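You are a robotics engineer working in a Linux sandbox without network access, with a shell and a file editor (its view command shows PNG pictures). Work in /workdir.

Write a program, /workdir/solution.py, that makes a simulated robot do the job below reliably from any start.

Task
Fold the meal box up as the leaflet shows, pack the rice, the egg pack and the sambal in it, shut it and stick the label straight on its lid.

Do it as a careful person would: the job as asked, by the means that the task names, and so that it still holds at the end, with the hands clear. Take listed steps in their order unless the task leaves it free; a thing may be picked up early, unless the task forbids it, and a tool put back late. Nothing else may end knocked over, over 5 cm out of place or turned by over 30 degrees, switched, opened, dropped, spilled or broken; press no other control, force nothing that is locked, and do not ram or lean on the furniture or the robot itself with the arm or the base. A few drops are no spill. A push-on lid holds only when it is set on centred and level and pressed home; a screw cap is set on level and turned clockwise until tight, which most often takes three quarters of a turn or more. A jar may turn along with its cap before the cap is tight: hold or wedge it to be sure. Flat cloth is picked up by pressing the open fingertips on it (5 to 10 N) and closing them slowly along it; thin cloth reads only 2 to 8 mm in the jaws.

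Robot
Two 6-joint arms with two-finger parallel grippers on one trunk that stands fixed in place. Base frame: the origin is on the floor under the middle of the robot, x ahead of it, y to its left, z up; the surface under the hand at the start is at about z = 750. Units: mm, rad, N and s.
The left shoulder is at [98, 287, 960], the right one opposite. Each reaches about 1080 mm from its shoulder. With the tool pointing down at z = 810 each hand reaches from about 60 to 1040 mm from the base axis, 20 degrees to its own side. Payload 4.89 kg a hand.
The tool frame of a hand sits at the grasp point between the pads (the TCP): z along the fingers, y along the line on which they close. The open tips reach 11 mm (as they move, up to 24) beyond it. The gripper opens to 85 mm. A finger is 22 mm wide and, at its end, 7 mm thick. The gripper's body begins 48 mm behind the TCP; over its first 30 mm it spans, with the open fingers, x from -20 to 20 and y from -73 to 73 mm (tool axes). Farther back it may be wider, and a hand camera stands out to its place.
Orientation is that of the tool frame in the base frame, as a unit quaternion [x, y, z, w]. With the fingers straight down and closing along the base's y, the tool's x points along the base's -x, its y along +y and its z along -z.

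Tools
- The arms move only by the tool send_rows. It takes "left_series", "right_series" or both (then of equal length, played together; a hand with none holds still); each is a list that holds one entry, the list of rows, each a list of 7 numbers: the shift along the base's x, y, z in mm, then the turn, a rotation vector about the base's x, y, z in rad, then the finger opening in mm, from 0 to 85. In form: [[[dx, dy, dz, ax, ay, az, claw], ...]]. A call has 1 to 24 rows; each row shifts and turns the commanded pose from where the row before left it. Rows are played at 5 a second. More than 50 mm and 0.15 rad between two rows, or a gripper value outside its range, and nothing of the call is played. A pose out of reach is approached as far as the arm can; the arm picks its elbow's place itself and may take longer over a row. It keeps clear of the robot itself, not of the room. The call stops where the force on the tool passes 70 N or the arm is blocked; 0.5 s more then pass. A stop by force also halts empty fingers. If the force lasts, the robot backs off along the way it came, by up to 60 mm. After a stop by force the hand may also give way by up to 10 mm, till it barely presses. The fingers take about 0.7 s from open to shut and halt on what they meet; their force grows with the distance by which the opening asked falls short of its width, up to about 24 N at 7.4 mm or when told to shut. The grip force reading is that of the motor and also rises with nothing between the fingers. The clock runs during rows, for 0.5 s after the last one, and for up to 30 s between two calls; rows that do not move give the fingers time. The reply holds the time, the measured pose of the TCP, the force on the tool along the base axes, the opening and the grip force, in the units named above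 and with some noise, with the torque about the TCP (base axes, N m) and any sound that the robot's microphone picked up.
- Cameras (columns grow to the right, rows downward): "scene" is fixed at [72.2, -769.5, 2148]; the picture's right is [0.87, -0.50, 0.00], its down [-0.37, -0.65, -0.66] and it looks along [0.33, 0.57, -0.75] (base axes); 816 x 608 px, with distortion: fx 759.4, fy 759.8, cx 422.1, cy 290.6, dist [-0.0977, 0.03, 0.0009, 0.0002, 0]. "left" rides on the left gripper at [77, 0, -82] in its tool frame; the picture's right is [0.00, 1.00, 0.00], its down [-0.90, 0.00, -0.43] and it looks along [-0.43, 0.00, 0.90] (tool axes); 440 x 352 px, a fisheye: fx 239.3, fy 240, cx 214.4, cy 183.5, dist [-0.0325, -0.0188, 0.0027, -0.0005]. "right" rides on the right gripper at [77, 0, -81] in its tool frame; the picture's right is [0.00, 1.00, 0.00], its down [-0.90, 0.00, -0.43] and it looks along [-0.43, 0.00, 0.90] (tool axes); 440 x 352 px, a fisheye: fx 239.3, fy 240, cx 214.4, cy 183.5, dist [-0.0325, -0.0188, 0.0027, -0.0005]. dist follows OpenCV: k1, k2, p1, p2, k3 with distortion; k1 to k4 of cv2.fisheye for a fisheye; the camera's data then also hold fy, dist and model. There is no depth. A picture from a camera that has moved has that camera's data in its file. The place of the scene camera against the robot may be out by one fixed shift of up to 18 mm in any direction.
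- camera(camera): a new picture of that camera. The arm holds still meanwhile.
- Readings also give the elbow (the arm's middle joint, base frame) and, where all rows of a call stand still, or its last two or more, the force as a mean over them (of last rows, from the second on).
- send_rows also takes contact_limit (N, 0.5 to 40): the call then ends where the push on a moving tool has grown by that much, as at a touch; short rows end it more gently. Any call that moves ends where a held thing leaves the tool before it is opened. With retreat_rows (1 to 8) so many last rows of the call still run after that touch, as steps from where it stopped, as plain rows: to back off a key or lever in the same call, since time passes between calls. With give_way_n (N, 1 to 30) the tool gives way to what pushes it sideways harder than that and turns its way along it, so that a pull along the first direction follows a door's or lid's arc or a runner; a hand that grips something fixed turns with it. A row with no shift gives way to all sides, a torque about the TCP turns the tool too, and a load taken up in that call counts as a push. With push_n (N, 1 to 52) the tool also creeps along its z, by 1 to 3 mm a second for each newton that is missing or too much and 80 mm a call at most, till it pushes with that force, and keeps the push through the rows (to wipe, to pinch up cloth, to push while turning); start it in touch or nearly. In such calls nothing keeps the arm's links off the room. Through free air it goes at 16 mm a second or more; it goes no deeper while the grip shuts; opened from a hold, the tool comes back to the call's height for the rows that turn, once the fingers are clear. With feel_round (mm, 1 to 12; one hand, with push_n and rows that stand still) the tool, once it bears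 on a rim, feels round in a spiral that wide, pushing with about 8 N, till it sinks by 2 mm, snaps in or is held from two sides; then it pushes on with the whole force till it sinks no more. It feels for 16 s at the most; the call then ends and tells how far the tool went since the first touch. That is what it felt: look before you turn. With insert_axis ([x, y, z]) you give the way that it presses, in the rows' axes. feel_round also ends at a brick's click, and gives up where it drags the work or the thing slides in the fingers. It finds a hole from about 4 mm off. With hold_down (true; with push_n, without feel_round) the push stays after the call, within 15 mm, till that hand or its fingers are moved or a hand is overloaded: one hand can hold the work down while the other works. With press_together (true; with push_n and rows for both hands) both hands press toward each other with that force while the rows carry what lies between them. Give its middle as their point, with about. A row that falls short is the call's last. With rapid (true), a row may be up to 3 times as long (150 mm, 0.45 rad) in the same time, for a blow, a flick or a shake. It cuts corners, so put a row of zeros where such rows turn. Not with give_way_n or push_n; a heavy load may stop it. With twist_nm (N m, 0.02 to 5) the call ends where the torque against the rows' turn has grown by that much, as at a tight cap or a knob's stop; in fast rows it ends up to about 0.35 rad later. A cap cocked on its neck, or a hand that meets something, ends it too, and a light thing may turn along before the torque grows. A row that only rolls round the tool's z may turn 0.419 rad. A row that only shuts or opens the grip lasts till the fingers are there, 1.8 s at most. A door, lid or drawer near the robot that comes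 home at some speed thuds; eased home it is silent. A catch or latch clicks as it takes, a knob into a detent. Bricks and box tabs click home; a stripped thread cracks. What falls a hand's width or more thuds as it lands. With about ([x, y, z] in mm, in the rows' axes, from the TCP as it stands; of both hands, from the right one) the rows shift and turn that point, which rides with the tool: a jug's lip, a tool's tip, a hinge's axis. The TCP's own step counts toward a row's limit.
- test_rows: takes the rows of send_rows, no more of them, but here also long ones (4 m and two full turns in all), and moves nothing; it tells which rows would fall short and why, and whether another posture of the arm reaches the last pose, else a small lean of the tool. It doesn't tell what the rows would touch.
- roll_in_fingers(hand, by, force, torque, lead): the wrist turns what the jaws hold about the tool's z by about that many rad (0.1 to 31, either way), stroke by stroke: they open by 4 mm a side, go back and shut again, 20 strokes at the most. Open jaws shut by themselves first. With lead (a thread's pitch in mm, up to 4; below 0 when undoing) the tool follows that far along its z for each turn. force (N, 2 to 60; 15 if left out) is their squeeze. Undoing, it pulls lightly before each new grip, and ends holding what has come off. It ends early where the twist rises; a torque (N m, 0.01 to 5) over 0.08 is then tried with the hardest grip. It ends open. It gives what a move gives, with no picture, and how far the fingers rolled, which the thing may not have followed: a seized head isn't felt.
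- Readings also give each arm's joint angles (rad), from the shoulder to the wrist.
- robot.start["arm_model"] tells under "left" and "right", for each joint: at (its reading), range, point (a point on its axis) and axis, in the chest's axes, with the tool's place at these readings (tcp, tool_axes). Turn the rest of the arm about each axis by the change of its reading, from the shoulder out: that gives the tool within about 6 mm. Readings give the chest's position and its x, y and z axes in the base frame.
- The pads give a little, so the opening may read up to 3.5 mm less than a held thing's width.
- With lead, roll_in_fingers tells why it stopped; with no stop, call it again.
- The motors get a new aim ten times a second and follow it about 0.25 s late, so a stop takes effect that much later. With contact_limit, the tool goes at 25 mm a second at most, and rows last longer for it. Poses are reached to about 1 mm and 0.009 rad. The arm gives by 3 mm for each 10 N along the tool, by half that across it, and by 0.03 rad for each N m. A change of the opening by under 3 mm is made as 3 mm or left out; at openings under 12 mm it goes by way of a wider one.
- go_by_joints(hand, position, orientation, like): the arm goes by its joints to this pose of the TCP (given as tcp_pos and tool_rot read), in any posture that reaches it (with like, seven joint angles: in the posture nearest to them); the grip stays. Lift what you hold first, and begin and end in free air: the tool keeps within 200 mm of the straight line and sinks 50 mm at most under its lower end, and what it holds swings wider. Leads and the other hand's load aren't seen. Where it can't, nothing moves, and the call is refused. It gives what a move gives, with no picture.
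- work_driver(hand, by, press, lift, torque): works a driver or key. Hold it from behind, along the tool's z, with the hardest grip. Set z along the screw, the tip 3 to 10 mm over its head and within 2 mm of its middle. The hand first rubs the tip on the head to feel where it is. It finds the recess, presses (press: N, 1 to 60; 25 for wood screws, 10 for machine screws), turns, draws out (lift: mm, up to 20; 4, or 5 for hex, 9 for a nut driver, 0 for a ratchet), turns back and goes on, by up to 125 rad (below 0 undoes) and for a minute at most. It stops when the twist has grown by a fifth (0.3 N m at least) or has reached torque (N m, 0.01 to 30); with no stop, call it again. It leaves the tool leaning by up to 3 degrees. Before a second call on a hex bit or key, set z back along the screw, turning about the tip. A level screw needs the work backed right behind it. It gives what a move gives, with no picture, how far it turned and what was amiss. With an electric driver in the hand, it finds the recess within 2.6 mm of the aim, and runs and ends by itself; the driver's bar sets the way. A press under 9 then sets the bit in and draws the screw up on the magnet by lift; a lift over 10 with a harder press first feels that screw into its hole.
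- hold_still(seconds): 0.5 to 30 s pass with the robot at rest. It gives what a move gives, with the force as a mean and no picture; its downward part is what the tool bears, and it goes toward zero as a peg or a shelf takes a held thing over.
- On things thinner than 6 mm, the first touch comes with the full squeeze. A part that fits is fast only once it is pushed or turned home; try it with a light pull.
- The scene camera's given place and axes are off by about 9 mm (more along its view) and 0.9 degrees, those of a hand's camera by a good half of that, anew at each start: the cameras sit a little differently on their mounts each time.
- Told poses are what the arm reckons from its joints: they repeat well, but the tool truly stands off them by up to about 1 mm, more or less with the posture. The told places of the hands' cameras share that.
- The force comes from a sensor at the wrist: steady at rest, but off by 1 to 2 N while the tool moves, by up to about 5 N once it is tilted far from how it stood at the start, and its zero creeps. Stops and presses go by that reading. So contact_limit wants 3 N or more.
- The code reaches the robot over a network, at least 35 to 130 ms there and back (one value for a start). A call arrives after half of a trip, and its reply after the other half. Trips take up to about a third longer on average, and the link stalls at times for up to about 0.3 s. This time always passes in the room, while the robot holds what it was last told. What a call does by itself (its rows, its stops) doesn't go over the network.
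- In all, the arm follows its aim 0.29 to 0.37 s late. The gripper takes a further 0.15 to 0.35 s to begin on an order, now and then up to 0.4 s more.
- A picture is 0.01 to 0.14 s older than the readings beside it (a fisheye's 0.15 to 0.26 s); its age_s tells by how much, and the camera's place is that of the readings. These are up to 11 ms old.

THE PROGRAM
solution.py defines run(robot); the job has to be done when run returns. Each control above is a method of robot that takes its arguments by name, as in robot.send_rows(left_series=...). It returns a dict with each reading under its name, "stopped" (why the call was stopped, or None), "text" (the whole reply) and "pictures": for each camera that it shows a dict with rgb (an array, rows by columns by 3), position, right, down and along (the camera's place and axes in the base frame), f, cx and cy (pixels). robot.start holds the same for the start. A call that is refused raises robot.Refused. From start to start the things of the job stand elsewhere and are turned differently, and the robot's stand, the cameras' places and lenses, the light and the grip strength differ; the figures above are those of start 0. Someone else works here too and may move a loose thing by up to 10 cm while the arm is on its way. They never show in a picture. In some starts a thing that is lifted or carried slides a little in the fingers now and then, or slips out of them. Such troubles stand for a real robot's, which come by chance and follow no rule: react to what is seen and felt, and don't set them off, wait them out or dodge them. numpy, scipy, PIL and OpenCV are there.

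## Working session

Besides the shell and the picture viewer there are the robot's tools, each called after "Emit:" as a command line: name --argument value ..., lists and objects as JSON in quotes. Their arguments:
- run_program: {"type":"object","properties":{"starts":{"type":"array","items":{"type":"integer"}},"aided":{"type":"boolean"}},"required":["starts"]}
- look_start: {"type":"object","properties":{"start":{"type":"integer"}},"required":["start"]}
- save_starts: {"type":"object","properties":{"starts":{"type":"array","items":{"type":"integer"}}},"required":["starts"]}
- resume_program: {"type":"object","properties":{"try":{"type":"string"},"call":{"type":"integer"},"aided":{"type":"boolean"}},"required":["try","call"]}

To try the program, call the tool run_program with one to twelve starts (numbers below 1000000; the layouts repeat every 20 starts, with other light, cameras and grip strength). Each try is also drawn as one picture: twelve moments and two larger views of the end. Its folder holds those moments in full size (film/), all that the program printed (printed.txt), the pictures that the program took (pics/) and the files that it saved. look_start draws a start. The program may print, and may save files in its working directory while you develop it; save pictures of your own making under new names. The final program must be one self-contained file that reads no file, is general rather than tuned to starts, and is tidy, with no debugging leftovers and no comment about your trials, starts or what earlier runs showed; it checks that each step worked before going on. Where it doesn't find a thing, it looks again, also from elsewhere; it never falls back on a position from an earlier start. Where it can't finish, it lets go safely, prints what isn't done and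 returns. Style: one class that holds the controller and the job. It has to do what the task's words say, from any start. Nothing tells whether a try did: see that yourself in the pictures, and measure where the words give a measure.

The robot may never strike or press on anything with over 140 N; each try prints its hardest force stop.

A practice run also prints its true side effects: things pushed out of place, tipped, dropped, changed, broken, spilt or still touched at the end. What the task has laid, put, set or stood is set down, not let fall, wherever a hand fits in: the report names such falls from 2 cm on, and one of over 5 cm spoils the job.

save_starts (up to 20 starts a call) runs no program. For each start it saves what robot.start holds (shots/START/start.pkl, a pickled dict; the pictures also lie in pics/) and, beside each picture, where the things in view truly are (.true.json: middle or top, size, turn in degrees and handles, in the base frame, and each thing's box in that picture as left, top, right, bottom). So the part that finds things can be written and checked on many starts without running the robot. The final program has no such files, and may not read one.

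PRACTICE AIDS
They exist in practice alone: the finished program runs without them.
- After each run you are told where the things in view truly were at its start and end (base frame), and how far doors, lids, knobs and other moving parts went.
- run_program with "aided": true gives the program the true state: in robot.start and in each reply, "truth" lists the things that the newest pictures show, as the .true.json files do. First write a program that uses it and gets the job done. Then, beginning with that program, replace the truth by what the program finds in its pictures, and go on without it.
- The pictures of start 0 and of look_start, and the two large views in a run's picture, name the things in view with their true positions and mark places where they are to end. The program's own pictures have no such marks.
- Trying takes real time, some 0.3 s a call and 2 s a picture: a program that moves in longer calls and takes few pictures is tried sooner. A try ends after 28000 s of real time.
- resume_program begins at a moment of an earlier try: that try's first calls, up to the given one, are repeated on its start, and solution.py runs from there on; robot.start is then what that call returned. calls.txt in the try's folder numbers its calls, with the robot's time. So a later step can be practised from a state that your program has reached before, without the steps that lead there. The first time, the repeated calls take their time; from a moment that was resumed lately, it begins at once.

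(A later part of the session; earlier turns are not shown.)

View /workdir/v/a.png

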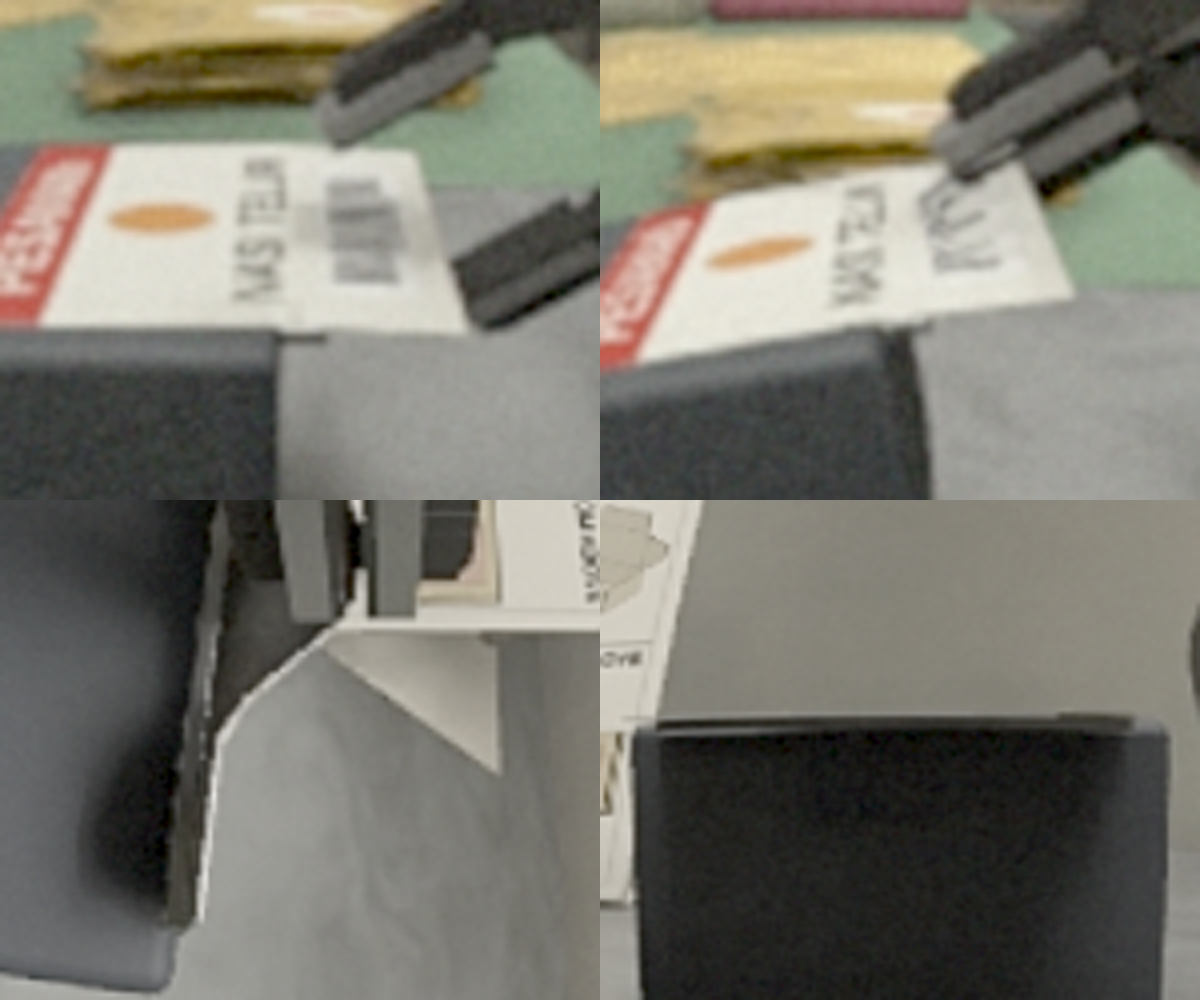

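```bash
cd /workdir; ls; cat solution.py; cat steps.py; cat dev.py
```

```text
__pycache__
dev.py
fake.py
job.py
job_022.py
job_029.py
job_040.py
job_044.py
job_046.py
lib.py
model.py
pics
plan.py
runs
shots
solution.py
start0
steps.py
t1.py
t2.py
t3.py
t4.py
t5.py
t6.py
t7.py
tools.py
v
import sys; sys.path.insert(0,'/workdir')
from steps import *
def run(robot):
    t=Tape(robot,'046_start0',175)
    try:
        d=Dev(t); steps(d)
        print(time.time()-d.t0)
    finally: t.save()
from dev import *
def steps(d):
        d.move({RIGHT:[d.at([60,-120,330],tool())],LEFT:[d.at([0,200,300],tool(-30))]}); d.pic()
        d.fold_back(RIGHT); d.pic()
        d.let_go(LEFT); d.move({LEFT:[d.by(LEFT,[-30,0,130])]})
        d.locate(); p=d.make_room('walls'); print(p); d.slide_box(RIGHT,p); d.pic(); d.locate()
        d.fold_front(RIGHT); d.pic()
        d.fold_ears(RIGHT)
        d.let_go(LEFT); d.hold_flat_side(RIGHT,[d.by(LEFT,[0,0,100])]); d.pic()
        d.fold_ears(LEFT); d.pic(); d.stand_walls(LEFT)
        d.let_go(RIGHT)
        print(d.make_room('left'))
        d.roll_side(LEFT); d.pic()
        d.locate(); p=d.make_room('right'); print(p); d.slide_box(RIGHT,p)
        d.roll_side(RIGHT); d.pic()
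        d.move({RIGHT:[d.at([-60,-20,300],tool(0))]}); d.pic('right')
        d.locate(); d.move({RIGHT:[d.at([-60,-220,200],tool(0))]})
        for n in FOOD: d.pic(); d.locate(); d.pack(n)
        d.pic(); d.locate()
        d.fold_wing(LEFT)
        d.leave_tuck(RIGHT); d.pic(); d.locate(); d.fold_wing(RIGHT)
        d.fold_tuck(LEFT); d.pic(); d.locate()
        d.shut_lid(LEFT); d.pic()
        label(d)
def label(d):
        L=d.truth['label']; o=np.array(L['centre']); A=rot('z',L['yaw']+90)
        def pinch(a,z,near,op,back=0):
            r=A@tool(90,near=near)
            return o+A@[a,0,z]-r[:,2]*(24+back),r,op
        look=(o+A@[-20,130,70],A@tool(-90,left=35),85)
        d.move({RIGHT:[d.by(RIGHT,[0,-60,60]),pinch(-33,40,30,40,70),pinch(-33,0,58,40,50),pinch(-33,0,58,40)],LEFT:[d.by(LEFT,[0,0,60]),look]},rest=1); d.note('at label'); d.pic('left'); d.pic('right')
        d.move({RIGHT:[pinch(-33,0,58,0)]},rest=1); d.note('pinched'); d.pic('left'); d.pic('right')
        for a,z in ((-33,8),(-33,20),(-28,40),(-22,65),(-20,100)):
            d.move({RIGHT:[pinch(a,z,58,0)]},step=8,rest=2); d.note('peel'); d.pic('left')
        d.pic('right')
import numpy as np, time
from job import *
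from lib import SH
np.set_printoptions(precision=1,suppress=True,linewidth=200)
import pickle
class Tape:
    """records calls; on a resume, serves the first n calls from an earlier try's tape"""
    def __init__(s,robot,tr=None,n=0):
        s.r=robot; s.Refused=robot.Refused; s.n=n; s._n=0
        s.tape=pickle.load(open(f'/workdir/runs/{tr}/tape.pkl','rb'))[:n+1] if tr else [('start',{},robot.start)]
        s.start=s.tape[0][2]
    @property
    def live(s): return s._n>=s.n
    def __getattr__(s,name):
        def call(**kw):
            s._n+=1
            if s._n<=s.n:
                nm,k,r=s.tape[s._n]
                if nm!=name: raise RuntimeError(f'tape mismatch at {s._n}: {nm} vs {name}')
                return r
            r=getattr(s.r,name)(**kw); s.tape.append((name,kw,r)); return r
        return call
    def save(s): pickle.dump(s.tape,open('tape.pkl','wb'))
class Dev(Job):
    def __init__(s,robot):
        super().__init__(robot); s.t0=time.time(); s.truth={}; s.last={}; s.eat(s.state); s.locate(); s.first_x=s.origin[0]; s.things()
    def eat(s,r):
        s.truth={t['name']:t for t in r.get('truth',[])}
    def locate(s):
        if 'meal box' not in s.truth: s.pic()
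        b=s.truth['meal box']; s.origin=np.array([b['centre'][0],b['centre'][1],750.]); s.axes=rot('z',b['yaw']+90)
    def things(s):
        T=s.truth; L=T['label']; s.feeder=(np.array(L['centre'])+rot('z',L['yaw'])@[0,25,0],L['yaw'],(60,71))
        s.board=(sum(np.array(T[k]['centre']) for k in('rice','egg pack','sambal'))/3,T['rice']['yaw'],(62,138))
    def find_food(s,n):
        t=s.truth[n]; return np.array([*t['centre'][:2],t['foot_top_z'][0]]),t['yaw']
    def pic(s,c='scene'):
        r=s.robot.camera(camera=c); s.eat(r); return r['pictures'][c]
    def send(s,rows,**o):
        st=super().send(rows,**o); s.eat(s.state)
        x=[l for l in s.state['text'].split('\n') if not l.startswith(('left','right','chest','clock','stopped: None','stops so')) and l.strip()]
        if x and getattr(s.robot,'live',1): print('     >>',x)
        return st
    def wait(s,t): super().wait(t); s.eat(s.state)
    def note(s,tag):
        o=f'{tag} #{s.robot._n} t={s.state["clock"]}'
        for h in HAND:
            cur=np.r_[s.tip(h),s.read(h,'force')]
            if np.abs(cur-s.last.get(h,cur+9)).max()<1.5: continue
            s.last[h]=cur; o+=f' |{HAND[h][0]} {s.tip(h)} F{s.axes.T@s.read(h,"force")} w{s.read(h,"gripper_width"):.0f}'
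        now={SH[n]:t['now'] for n,t in s.truth.items() if n in SH}
        a=' '.join(f'{k}={v:.0f}' for k,v in now.items() if abs(v-s.last.get(k,0))>0.9)
        s.last.update({k:v for k,v in now.items() if abs(v-s.last.get(k,0))>0.9})
        b=s.truth.get('meal box')
        if b:
            d=s.axes.T@(np.array(b['centre'])-s.origin-[0,0,1]); y=b['yaw']+90-np.degrees(np.arctan2(s.axes[1,0],s.axes[0,0]))
            if np.abs(d).max()>1.1 or abs(y)>0.5 or b['tilt']: a+=f" box{d} yaw{y:.0f} tilt{b['tilt']}"
        for n in ('rice','egg pack','sambal','label'):
            t=s.truth.get(n)
            if t:
                cur=np.r_[t['centre'],t['yaw'],t['tilt']]
                if np.abs(cur-s.last.setdefault(n,cur)).max()>0.9: s.last[n]=cur; a+=f" {n[:4]}{s.axes.T@(np.array(t['centre'])-s.origin)} y{t['yaw']-np.degrees(np.arctan2(s.axes[1,0],s.axes[0,0])):.0f} t{t['tilt']}"
        import re
        if getattr(s.robot,'live',1): print(re.sub(r' +',' ',o+' | '+a).replace('[ ','['))
```

```bash
cd /workdir; cat job.py
```

```text
import re
from functools import partial

import numpy as np
from scipy.spatial.transform import Rotation as Rot

LEFT, RIGHT = 1, -1
HAND = {LEFT: 'left', RIGHT: 'right'}
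DOWN = np.diag([-1.0, 1.0, -1.0])
CARD = 2.6
HALF_U, HALF_V, WALL = 60.4, 98.4, 73.0
# width in the jaws, lean of the hand, place in the box (ahead, side)
FOOD = {'rice': (50, 18, 14, LEFT), 'egg pack': (48, 18, 19, RIGHT), 'sambal': (47, 0, -29, 0)}


def rot(axis, degrees):
    return Rot.from_euler(axis, degrees, degrees=True).as_matrix()


def sin(degrees):
    return np.sin(np.radians(degrees))


def cos(degrees):
    return np.cos(np.radians(degrees))


def tool(turn=0.0, left=0.0, near=0.0):
    """Fingers down, turned about their own axis, the hand leaning to the left and toward the robot."""
    return rot('y', -near) @ rot('x', -left) @ rot('z', turn) @ DOWN


def tip_length(opening):
    """How far the fingertips reach beyond the TCP."""
    return 24 - 57 * (cos(6) - np.sqrt(1 - (opening / 114 - sin(6)) ** 2))


def chain(lengths, bends):
    """Reach and height of the lower free edge of a row of hinged panels."""
    a = np.cumsum(bends)
    return (np.dot(lengths, cos(a)) + CARD / 2 * sin(a[-1]),
            np.dot(lengths, sin(a)) + CARD / 2 * (1 - cos(a[-1])))


def beside(angle, length, height, lean):
    """Where the shut fingers' tip stands, out from a flap's hinge, when they touch its outside."""
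    up = np.arange(0.0, 42)
    half = np.where(up < 7, 3.7 + np.sqrt(3.3 ** 2 - np.maximum(3.3 - up, 0) ** 2), 13)
    x = up * sin(lean) - half * cos(lean)
    z = height + up * cos(lean) + half * sin(lean)
    along = (z - CARD / 2 + CARD / 2 * cos(angle)) / sin(angle)
    face = along * cos(angle) + CARD / 2 * sin(angle)
    return np.max((face - x)[along <= length]), height


def outline(corners, spacing=15.0):
    """Points along a closed polygon."""
    corners = np.array(corners, float)
    return np.vstack([np.linspace(a, b, int(np.linalg.norm(b - a) / spacing) + 1, endpoint=False)
                      for a, b in zip(corners, np.roll(corners, -1, 0))])


def mirrored(corners, side):
    return outline(np.array(corners) * [1, side])


def gap(points, poses, block):
    """Least distance from box-frame points to a rectangle (middle, turn, half sizes), for each pose x, y, turn of the box."""
    middle, turn, half = block
    z = np.exp(1j * np.radians(poses[:, 2:])) * (points @ [1, 1j]) + (poses[:, :2] - middle[:2]) @ [[1], [1j]]
    z = z * np.exp(-1j * np.radians(turn))
    x, y = np.abs(z.real) - half[0], np.abs(z.imag) - half[1]
    return (np.hypot(np.maximum(x, 0), np.maximum(y, 0)) + np.minimum(np.maximum(x, y), 0)).min(1)


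# Plan views in the box's frame (ahead, sideways) of what must stay clear of the other things.
BODY = [(-135, -150), (-135, 150), (95, 150), (95, -150)]
FLAT_SIDE = [(-62, 100), (-62, 251), (62, 251), (62, 100)]
EDGE_FINGER = [(-12, 250), (-12, 276), (12, 276), (12, 250)]
WING_HAND = [(200, 90), (200, 135), (322, 165), (333, 135), (310, 90)]
EAR_HAND = [(128, 125), (132, 240), (118, 262), (37, 278), (-10, 265), (-130, 220), (-130, 125)]
SIDE_HAND = [(-22, 190), (-16, 328), (16, 328), (22, 190)]


class Job:
    def __init__(self, robot):
        self.robot = robot
        self.state = robot.start
        self.aim = {s: self.pose(s) for s in HAND}
        self.grip = {s: float(np.clip(self.read(s, 'gripper_width'), 0, 85)) for s in HAND}
        self.origin = np.array([0.0, 0.0, 750.0])
        self.axes = np.eye(3)
        self.shape = {}

    # ---------------------------------------------------------------- moving
    def read(self, side, what):
        return np.array(self.state[HAND[side] + '_' + what], float)

    def pose(self, side):
        return self.read(side, 'tcp_pos'), Rot.from_quat(self.read(side, 'tool_rot')).as_matrix()

    def tip(self, side):
        p, r = self.pose(side)
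        return self.axes.T @ (p + r[:, 2] * tip_length(self.grip[side]) - self.origin)

    def at(self, point, orientation, opening=0.0, across=0.0):
        r = self.axes @ orientation
        return self.origin + self.axes @ np.array(point, float) - r @ [0, across, tip_length(opening)], r, opening

    def by(self, side, shift, opening=None):
        p, r = self.aim[side]
        return p + self.axes @ np.array(shift, float), r, self.grip[side] if opening is None else opening

    def send(self, rows, **options):
        self.state = self.robot.send_rows(**{HAND[s] + '_series': [r] for s, r in rows.items()}, **options)
        return self.state['stopped']

    def move(self, ways, step=48.0, turn=0.145, rest=0, carrying=False, **options):
        """Takes the hands through their lists of (position, orientation, opening); returns why it stopped short, if it did."""
        rows, poses = {}, {}
        for side, way in ways.items():
            (p0, r0), rows[side], poses[side] = self.aim[side], [], []
            for p, r, opening, *pace in way:
                d, w = p - p0, Rot.from_matrix(r @ r0.T).as_rotvec()
                n = int(max(1, np.ceil(np.linalg.norm(d) / (pace[0] if pace else step)), np.ceil(np.linalg.norm(w) / turn)))
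                rows[side] += [[*map(float, d / n), *map(float, w / n), float(opening)]] * n
                poses[side] += [(p0 + d * k / n, Rot.from_rotvec(w * k / n).as_matrix() @ r0, opening) for k in range(1, n + 1)]
                p0, r0 = p, r
        count = max(map(len, rows.values())) + rest
        for r in rows.values():
            r += [[0.0] * 6 + r[-1][6:]] * (count - len(r))
        for i in range(0, count, 24):
            stopped = self.send({s: r[i:i + 24] for s, r in rows.items()}, **options)
            if stopped:
                row = re.search(r'row (\d+)', self.state['text'])
                reached = i + int(row[1]) if row else i + 1
                for side in ways:
                    self.aim[side], self.grip[side] = self.pose(side), rows[side][reached - 1][6]
                if 'left the tool' not in stopped or carrying:
                    return stopped
                remaining = {s: p[min(reached, len(p)) - 1:] for s, p in poses.items()}
                return self.move(remaining, rest=rest, **options)
        for side, way in ways.items():
            self.aim[side], self.grip[side] = way[-1][:2], way[-1][2]

    def push(self, side, direction, force, rows=8, **options):
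        self.send({side: [[0.0] * 6 + [self.grip[side]]] * rows}, push_n=force,
                  insert_axis=[float(x) for x in self.axes @ direction], **options)
        self.aim[side] = self.pose(side)

    def withdraw(self, side, shift, opening=None, **options):
        self.move({side: [self.by(side, shift, opening)]}, rest=1, **options)
        self.aim[side] = self.pose(side)

    def hold(self, side, force):
        self.push(side, [0, 0, -1], force, hold_down=True)

    def wait(self, seconds):
        self.state = self.robot.hold_still(seconds=seconds)

    def note(self, text):
        pass

    # ---------------------------------------------------------------- folding
    def catch_edge(self, side, inward, force):
        self.push(side, [0, 0, -1], 4, rows=7)
        self.note('landed')
        self.push(side, inward, force, rows=9)
        self.note('edge')

    def let_go(self, side):
        self.withdraw(side, [0, 0, 22], min(self.grip[side] + 4, 85) if self.grip[side] else 0)

    def hold_base(self, side, worker_way):
        r = tool(-90 * side, left=30 * side)
        self.move({side: [self.at([-22, 60 * side, 120], r, 30), self.at([-22, 0, 10], r, 30)], -side: worker_way})
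        self.hold(side, 32)
        self.note('base held')

    def hold_flat_side(self, side, worker_way):
        r = tool(-90 * side, left=3 * side)
        self.move({side: [self.at([-25, 225 * side, 110], r, 80), self.at([0, 228 * side, 8], r, 80)], -side: worker_way})
        self.hold(side, 28)
        self.note('side held')

    def behind_lid(self, side, angle, radius=176, s=120, lead=0.0):
        lean = np.interp(angle, [30, 70], [10, 0])
        x, z = beside(angle, radius, radius * sin(angle) - np.interp(angle, [30, 90], [28, 22]) * (sin(angle) if angle > 90 else 1), lean)
        return self.at([HALF_U + x - lead, s * side, z], tool(-90 * side, left=side * np.interp(s, [114, 120], [0, 12]), near=-lean))

    def before_front(self, side, angle, lead=0.0):
        lean = np.interp(angle, [50, 120], [22, 5])
        x, z = beside(angle, WALL, WALL * sin(angle) - 16 * (sin(angle) if angle > 90 else 1), lean)
        return self.at([-HALF_U - x + lead, -50 * side, z], tool(-90 * side, near=lean))

    def shifted(self, pose, shift):
        return (pose[0] + self.axes @ np.array(shift, float), *pose[1:])

    def fold_back(self, side):
        normal = np.array([0.944, 0.33 * side, 0])
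        edge = np.array([231.5, 120 * side, 0])
        r = tool(-70.7 * side)

        def arc(first, angles):
            x0, z0 = chain([WALL, 98], [first, 0])
            points = [chain([WALL, 98], [a, min(0.7 * (a - first), 13)]) for a in angles]
            return [self.by(side, [x - x0, 0, z - z0]) for x, z in points]

        start = edge + 13 * normal
        self.hold_base(-side, [self.at(start + [0, 0, 120], r), self.at(start + [0, 0, 2.5], r)])
        self.catch_edge(side, -normal, 9)
        way = arc(0, (1, 2.5, 5, 8, 12, 16, 20, 25, 30, 35, 40, 44))
        self.move({side: way}, step=15, rest=5)
        self.note('back lift')
        start = edge + 17 * normal + [0, 0, 3]
        r = tool(-70.7 * side, near=-10)
        self.move({side: way[::-1][1:5] + [self.at(start + [8, 0, 60], r), self.at(start, r)]}, step=25)
        self.note('back lifted')
        self.push(side, -normal, 5, rows=9)
        self.note('edge again')
        way = arc(7, (9, 12, 16, 21, 27, 34, 42, 50, 58, 66, 74, 80))
        for i in range(0, 12, 4):
            self.move({side: way[i:i + 4]}, step=20)
            self.note('back lift 2')
        self.move({side: way[::-1][1:9]}, step=30)
        self.note('back lifted 2')

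        back = partial(self.behind_lid, side)
        self.let_go(-side)
        self.hold_flat_side(-side, [back(22, 176, 114, -6)])
        self.locate()
        path = [(a, 176, 114, 3) for a in (28, 36, 45, 55, 65, 75, 85, 95, 105, 115)]
        path += [(122, 160, 80), (128, 125, 30), (134, 103, -15), (143, 103, -15), (151, 103, -15), (157, 103, -15)]
        for i in range(0, 16, 4):
            self.move({side: [back(*p) for p in path[i:i + 4]]}, step=25)
            self.note('back')
        self.wait(4)
        self.note('back held')
        self.move({side: [back(*p) for p in path[::-1][3:11]]}, step=35)
        self.withdraw(side, [15, 70 * side, 0])
        self.note('back done')
        self.shape['B'] = 86

    def best_place(self, lying, needs):
        """A place for the box within easy reach where it and the hands keep off the board and the feeder.

        lying: the box's own outline; needs: (weight, outline, block) for each thing to keep apart."""
        here = np.array([*self.origin[:2], np.degrees(np.arctan2(self.axes[1, 0], self.axes[0, 0]))])
        grid = np.stack(np.meshgrid(self.first_x + np.arange(-25, 146, 10), np.arange(-160, 221, 10), np.arange(-30, 31, 5)), -1)
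        poses = np.vstack([here, grid.reshape(-1, 3)])
        x, y, turn = poses.T
        cost = (np.maximum(530 - x, 0) / 12) ** 2 + (np.maximum(x - 620, 0) / 30) ** 2 + (np.maximum(abs(y) - 50, 0) / 40) ** 2 + (turn / 8) ** 2
        cost += np.abs(poses - here) @ [0.005, 0.005, 0.02] + 4 * (np.arange(len(poses)) > 0)
        for weight, points, block in needs + [(1, lying, self.board), (1, lying, self.feeder)]:
            cost += weight * (np.maximum(24 - gap(points, poses, block), 0) / 3) ** 2
        for i in np.argsort(cost):
            way = np.linspace(here, poses[i], 12)
            gaps = [gap(lying, way, block) for block in (self.board, self.feeder)]
            if all(g.min() >= min(g[0], 15) - 2 for g in gaps):
                return None if i == 0 else poses[i]

    def slide_box(self, side, place):
        """Slides the box over the table by its upright tuck flap."""
        if place is None:
            return
        r = tool(-90 * side, near=-4)
        self.move({side: [self.at([70, 190 * side, 290], r, 85), self.at([84, 0, 290], r, 85), self.at([79, 0, 228], r, 85)]})
        self.move({side: [self.by(side, [0, 0, 0], 0)]}, rest=1)
        self.note('tuck held')
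        p, r = self.aim[side]
        origin, axes = np.array([*place[:2], self.origin[2]]), rot('z', place[2])
        turn = axes @ self.axes.T
        self.move({side: [(origin + turn @ (p - self.origin), turn @ r, 0)]}, step=15, turn=0.06, rest=1)
        self.origin, self.axes = origin, axes
        self.note('slid')
        self.move({side: [self.by(side, [0, 0, 0], 60)]}, rest=1)
        self.move({side: [self.by(side, [4, 0, 65]), self.by(side, [-10, 190 * side, 65])]})
        self.note('slid')
        self.locate()

    def make_room(self, stage):
        flat = {'walls': (LEFT, RIGHT), 'left': (LEFT, RIGHT), 'right': (RIGHT,)}[stage]
        lying = np.vstack([outline(BODY)] + [mirrored(FLAT_SIDE, s) for s in flat])
        ears = [(mirrored(EAR_HAND, RIGHT), self.feeder)]
        left = [(mirrored(EDGE_FINGER, LEFT), self.board)]
        right = [(mirrored(SIDE_HAND, RIGHT), self.feeder)]
        now, later = {'walls': (ears, left + right), 'left': (left, right), 'right': (right, [])}[stage]
        return self.best_place(lying, [(1, *n) for n in now] + [(0.04, *n) for n in later])

    def fold_front(self, side):
        r = tool(-90 * side)
        self.hold_base(-side, [self.at([0, 230 * side, 200], r), self.at([-147, 120 * side, 110], r), self.at([-147, 22 * side, 40], r),
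                               self.at([-147, 22 * side, 2.5], r)])
        self.catch_edge(side, [1, 0, 0], 12)
        way = [self.by(side, [75 * (1 - cos(a)), 0, WALL * sin(a)]) for a in range(3, 49, 3)]
        self.move({side: way})
        self.note('front lift')
        self.withdraw(side, [-34, 0, -12])
        self.note('front lifted')

        front = partial(self.before_front, side)
        self.let_go(-side)
        self.hold_flat_side(-side, [front(19, -10)])
        angles = [(19, 3), (26, 3), (33, 3), (41, 2), (50, 1), (60,), (70,), (80,), (90,), (100,), (110,), (120,), (131,), (141,), (150,), (158,)]
        for i in range(0, 16, 8):
            self.locate()
            self.move({side: [front(*a) for a in angles[i:i + 8]]}, step=15)
            self.note('front')
        self.wait(4)
        self.note('front held')
        self.move({side: [front(a) for a in (130, 115, 100, 85, 72)]}, step=20)
        self.move({side: [self.at([-120, 0, 110], r), self.at([-100, 200 * side, 130], r)]})
        self.note('front done')
        self.shape['F'] = 86

    def fold_ears(self, side):
        def ear(end, angle, gap=0.0):
            if end > 0:
                r = rot('z', 4 * side) @ tool(0, left=side * np.interp(angle, [0, 110], [47, 55]))
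            else:
                r = tool(0, left=side * np.interp(angle, [0, 70], [28, 34]), near=np.interp(angle, [0, 90, 150], [19, 8, -6]))
            along = np.array([-end * sin(angle), side * cos(angle), 0])
            out = np.array([end * cos(angle), side * sin(angle), 0])
            finger = max(-out @ r @ [x, y, -4] + 4 * np.hypot(*(out @ r)[::2]) for x in (-7, 7) for y in (-7, 7))
            finger = max(finger, *(-out @ r @ [x, y, -7] for x in (-11, 11) for y in (-13, 13)))
            radius, height = np.interp(angle, [0, 90], [44, 37]), np.interp(angle, [60, 130], [14, 19])
            on_wall = np.array([0, side * 95, height]) + radius * along + (CARD / 2 + finger + gap) * out
            return self.at([end * HALF_U, 0, 0] + rot('y', 4 * end) @ on_wall, r)

        shifted = self.shifted
        for end in (1, -1):
            first = ear(end, 0, 30)
            self.move({side: [shifted(first, [0, 45 * side, 110]), shifted(first, [0, 10 * side, 30 if end > 0 else 70]), first]})
            self.note('at ear')
            self.locate()
            angles = [0, 15, 30, 45, 60, 75, 90, 105, 120, 134, 146, 154]
            for i in range(0, 12, 6):
                self.move({side: [ear(end, a) for a in angles[i:i + 6]]}, step=14)
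                self.note('ear')
            self.wait(3)
            self.note('ear held')
            last = ear(end, 70)
            self.move({side: [ear(end, a) for a in (130, 110, 90)] + [last, shifted(last, [-10, 35 * side, 40]), shifted(last, [-20, 70 * side, 100])]}, step=30)
            self.note('ear done')

    def stand_walls(self, side):
        """Pushes the front and back walls upright, so that the ears lie low enough for a side wall to roll over them."""
        self.locate()
        first = self.before_front(side, 70, -8)
        self.move({side: [self.shifted(first, [-15, 170 * side, 70]), self.shifted(first, [-5, 0, 50]), first]})
        self.move({side: [self.before_front(side, a) for a in (78, 85, 91)]}, rest=4)
        self.note('front stood')
        last, first = self.before_front(side, 72), self.behind_lid(side, 70, lead=-10)
        self.move({side: [self.before_front(side, 82), last, self.shifted(last, [0, 0, 50]), self.shifted(last, [0, 250 * side, 90]),
                          self.shifted(first, [0, 90 * side, 10]), first]})
        self.move({side: [self.behind_lid(side, a) for a in (76, 82, 87, 92)]}, rest=4)
        self.note('back stood')
        last = self.behind_lid(side, 74)
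        self.move({side: [self.behind_lid(side, a) for a in (87, 81)] + [last, self.shifted(last, [0, 90 * side, 0])]})
        self.note('stood')

    def hold_inside(self, side, worker_way):
        r = tool(-45 * side, left=8 * side, near=5)
        self.move({side: [self.at([-25, 150 * side, 130], r), self.at([-15, 40 * side, 110], r), self.at([-3, 28 * side, 6], r)], -side: worker_way})
        self.hold(side, 28)
        self.note('held')

    def roll_side(self, side):
        start = np.array([0, side * (247.5 + 14), 0])
        self.hold_inside(-side, [self.at(start + [0, 0, 130], tool()), self.at(start + [0, 0, 2.5], tool())])
        self.locate()
        self.catch_edge(side, [0, -side, 0], 12)
        way = [self.by(side, [0, -side * 77 * (1 - cos(a)), 75 * sin(a)]) for a in (2, *range(5, 58, 4))]
        self.move({side: way})
        self.note('side lift')
        self.withdraw(side, [0, 42 * side, -10])
        self.note('side lifted')
        self.locate()

        def fingertip(s, z, lean, opening, finger):
            r = tool(0, left=lean * side, near=np.interp(lean, [10, 35], [4, 0]))
            return self.at(np.array([0, side * s, z]) + 3.3 * r[:, 2], r, opening, across=finger * side * (opening / 2 + 3.5))

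        def pusher(slope, lead=0.0):
            s, z = np.add(chain([WALL, 6.9], [0, slope / 5]), beside(slope, 69.3, 69.3 * sin(slope) - 22, 22))
            return self.at([0, side * (HALF_V + s - lead), max(z, 5)], tool(0, left=22 * side))

        def roller(slope, lean, opening):
            return fingertip(175 + 51 * cos(slope) + 7 * sin(slope), 7 + 51 * sin(slope) - 7 * cos(slope), lean, opening, -1)

        def lifter(angle, radius, off, lean, opening):
            return fingertip(HALF_V + radius * cos(angle) + off * sin(angle), CARD / 2 + radius * sin(angle) - off * cos(angle), lean, opening, 1)

        def astride(z, near, opening):
            return self.at([0, side * (99.7 - max(opening, 9.5) / 2), z], tool(0, near=near), opening)

        self.move({side: [pusher(20, -12)]})
        way = [pusher(a) for a in (20, 28, 38, 50)]
        way += [roller(*p) for p in ((62, 22, 24), (72, 22, 24), (85, 25, 24), (100, 29, 30), (115, 35, 38), (130, 40, 46))]
        way += [lifter(0, 86, -3.5, 40, 50), lifter(0, 82, -1.9, 40, 50), lifter(0, 78.5, -1.9, 40, 50)]
        self.move({side: way}, step=14)
        self.note('rolled over')
        way = [lifter(*p, 50) for p in ((3, 78, -1, 40), (7, 77.5, 0.5, 42), (12, 76.5, 2.5, 45), (20, 74, 4.6, 48), (32, 71, 4.6, 50),
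                                        (45, 68, 4.6, 48), (60, 65, 4.6, 42), (74, 62, 4.6, 32), (86, 58, 4.6, 18), (88, 52, 4.6, 8))]
        self.move({side: way + [astride(45, 15, 48)]}, step=14)
        self.note('raised')
        self.let_go(-side)
        self.move({-side: [self.by(-side, [-10, -20 * side, 90]), self.by(-side, [-30, -150 * side, 140])]})
        self.note('holder gone')
        self.move({side: [astride(z, 15, opening) for z, opening in ((39, 42), (33, 36), (29, 31), (26, 26), (23, 21), (21, 16), (19, 12), (17, 8), (14, 8), (11, 8))]})
        self.note('down')
        self.push(side, [0, 0, -1], 45, rows=10)
        self.note('pressed')
        self.withdraw(side, [0, 0, 22], 50)
        self.note('opened')
        self.move({side: [self.by(side, [-10, 0, 80]), self.by(side, [-20, 60 * side, 130])]})
        self.note('rolled')

    # ---------------------------------------------------------------- packing
    def pack(self, name):
        width, near, u, side = FOOD[name]
        foot, turn = self.find_food(name)

        def holding(foot, axes, opening, back=0.0):
            r = axes @ tool(near=near)
            return foot + axes @ [0, 0, 7] - r[:, 2] * (tip_length(width) + back), r, opening

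        grasp = holding(foot, rot('z', turn), width + 18)
        self.move({LEFT: [self.shifted(grasp, [0, 0, 190]), self.shifted(grasp, [0, 0, 40]), grasp]}, rest=1)
        self.note('at ' + name)
        self.move({LEFT: [self.by(LEFT, [0, 0, 0], 0)]}, rest=1)
        self.note('gripped')
        tilt = 22 * abs(side)
        axes = self.axes @ rot('x', tilt * side)
        v = side * (31 + width / 2 * cos(tilt)) if side else -11
        foot = self.origin + self.axes @ [u, v, CARD + 1 + width / 2 * sin(tilt)]
        place = holding(foot, axes, 0)
        self.move({LEFT: [self.by(LEFT, [0, 0, 130]), self.shifted(place, [-25 - u, 220 - v, 130]), self.shifted(place, [-25 - u, 90 - v, 130]), self.shifted(place, [-10, -12 * side, 110]),
                          self.shifted(place, [0, -10 * side, 15]), (*place, 8)]}, rest=1, carrying=True)
        self.note('placed')
        self.move({LEFT: [holding(foot, axes, width + 6)]}, rest=1)
        self.note('released')
        clear = holding(foot, axes, width + 6, 30)
        self.move({LEFT: [(*clear, 10), self.shifted(clear, [-20, 0, 95]), self.shifted(clear, [-50, 150, 120])]})
        self.note('packed')

    # ---------------------------------------------------------------- shutting
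    def take_tuck(self, side, other_way):
        r = tool(-90 * side, near=-2)
        self.move({side: [self.at([50, 190 * side, 290], r, 85), self.at([68, 0, 290], r, 85), self.at([65, 0, 232], r, 85)], -side: other_way})
        self.move({side: [self.by(side, [0, 0, 0], 0)]}, rest=1)
        self.hold(side, 8)
        self.note('tuck held')

    def fold_wing(self, side):
        r = rot('z', 4 * side) @ tool(0, left=side * 60)

        def wing(angle, gap=0.0):
            along = np.array([-sin(angle), side * cos(angle), 0])
            out = np.array([cos(angle), side * sin(angle), 0])
            finger = max(-out @ r @ [x, y, -4] + 4 * np.hypot(*(out @ r)[::2]) for x in (-7, 7) for y in (-7, 7))
            finger = max(finger, *(-out @ r @ [x, y, -7] for x in (-11, 11) for y in (-13, 13)))
            return self.at([63, side * 86.9, 135] + np.interp(angle, [0, 90], [48, 42]) * along + (CARD / 2 + finger + gap) * out, r)

        first = wing(0, 15)
        self.take_tuck(-side, [self.shifted(first, [-60, 110 * side, 50]), self.shifted(first, [0, 60 * side, 20]), first])
        angles = [0, 15, 30, 45, 60, 75, 90, 105, 120, 134, 144, 150]
        for i in range(0, 12, 3):
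            self.move({side: [wing(a) for a in angles[i:i + 3]]}, step=14)
            self.note('wing')
        self.wait(3)
        last = wing(70)
        self.move({side: [wing(a) for a in (130, 110, 90)] + [last, self.shifted(last, [-20, 70 * side, 20])]}, step=30)
        self.note('wing done')

    def leave_tuck(self, side):
        self.move({side: [self.by(side, [0, 0, 3], 50)]}, rest=1)
        self.move({side: [self.by(side, [0, 0, 65]), self.by(side, [-10, 200 * side, 65])]})

    def fold_tuck(self, side):
        """Turns the pinched tuck flap about its crease."""
        p, r = self.pose(side)
        crease = self.origin + self.axes @ [self.tip(side)[0], 0, 190]

        def turned(angle, back=0.0, opening=0):
            turn = self.axes @ rot('y', -angle) @ self.axes.T
            return crease + turn @ (p - crease - back * r[:, 2]), turn @ r, opening

        for way in ((8, 16, 24), (32, 40, 48, 56), (64, 72, 80, 88, 96)):
            self.move({side: [turned(a) for a in way]})
            self.note('tuck')
        self.wait(2)
        self.move({side: [turned(a) for a in range(88, 50, -8)]})
        self.move({side: [turned(56, 0, 40)]}, rest=1)
        self.move({side: [turned(56, 55, 40)]})
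        self.note('tuck done')

    def shut_lid(self, side):
        def fingertip_on(lid, tuck, along_lid, along_tuck):
            """Fingertip contacts on the outsides of the lid and the tuck flap, in the side view."""
            crease = np.array([HALF_U - 117.5 * sin(lid), 74.3 + 117.5 * cos(lid)])
            a = lid + tuck
            return (crease + along_lid * np.array([sin(lid), -cos(lid)]) + 4.6 * np.array([cos(lid), sin(lid)]),
                    crease + along_tuck * np.array([-sin(a), cos(a)]) + 4.6 * np.array([cos(a), sin(a)]))

        def jaws(point, near, opening, finger):
            r = tool(-90 * side, near=near)
            return self.at(np.array([point[0], 15 * side, point[1]]) + 3.3 * r[:, 2], r, opening, across=finger * side * (opening / 2 + 3.3))

        def astride(lid, tuck, along_lid, along_tuck):
            back, front = fingertip_on(lid, tuck, along_lid, along_tuck)
            d = back - front
            return jaws(back, np.degrees(np.arctan2(d[1], d[0])), np.hypot(*d) - 6.6, 1)

        r = tool(90 * side, left=-18 * side)
        self.move({-side: [self.at([0, -150 * side, 130], r, 40), self.at([0, -103 * side, 82], r, 40)],
                   side: [self.shifted(jaws(fingertip_on(0, 50, 0, 48)[1], 0, 50, -1), [0, 0, 25])]})
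        self.hold(-side, 20)
        self.note('wall held')
        for way in ([jaws(fingertip_on(lid, tuck, 0, 47)[1], 0, 50, -1) for lid, tuck in ((0, 52), (3, 65), (5, 80))],
                    [jaws(fingertip_on(lid, tuck, 0, 46)[1], -5, 48, -1) for lid, tuck in ((5, 92), (4, 104))] + [astride(4, 116, 30, 45)],
                    [astride(a, 116, 30 + a / 7, 45 - a / 20) for a in range(10, 35, 6)],
                    [astride(a, 116, 30 + a / 7, 45 - a / 20) for a in range(40, 65, 6)],
                    [jaws(fingertip_on(lid, 0, at, 0)[0], near, 42, 1) for lid, at, near in ((67, 30, 20), (71, 24, 12), (77, 24, 5), (84, 25, 0), (90, 26, 0))]):
            self.move({side: way}, step=14)
            self.note('lid')
        self.push(side, [0, 0, -1], 10, rows=10)
        self.note('lid pressed')
        self.withdraw(side, [0, 0, 60])
        self.note('lid left')
        self.let_go(-side)
        self.note('lid left')
```

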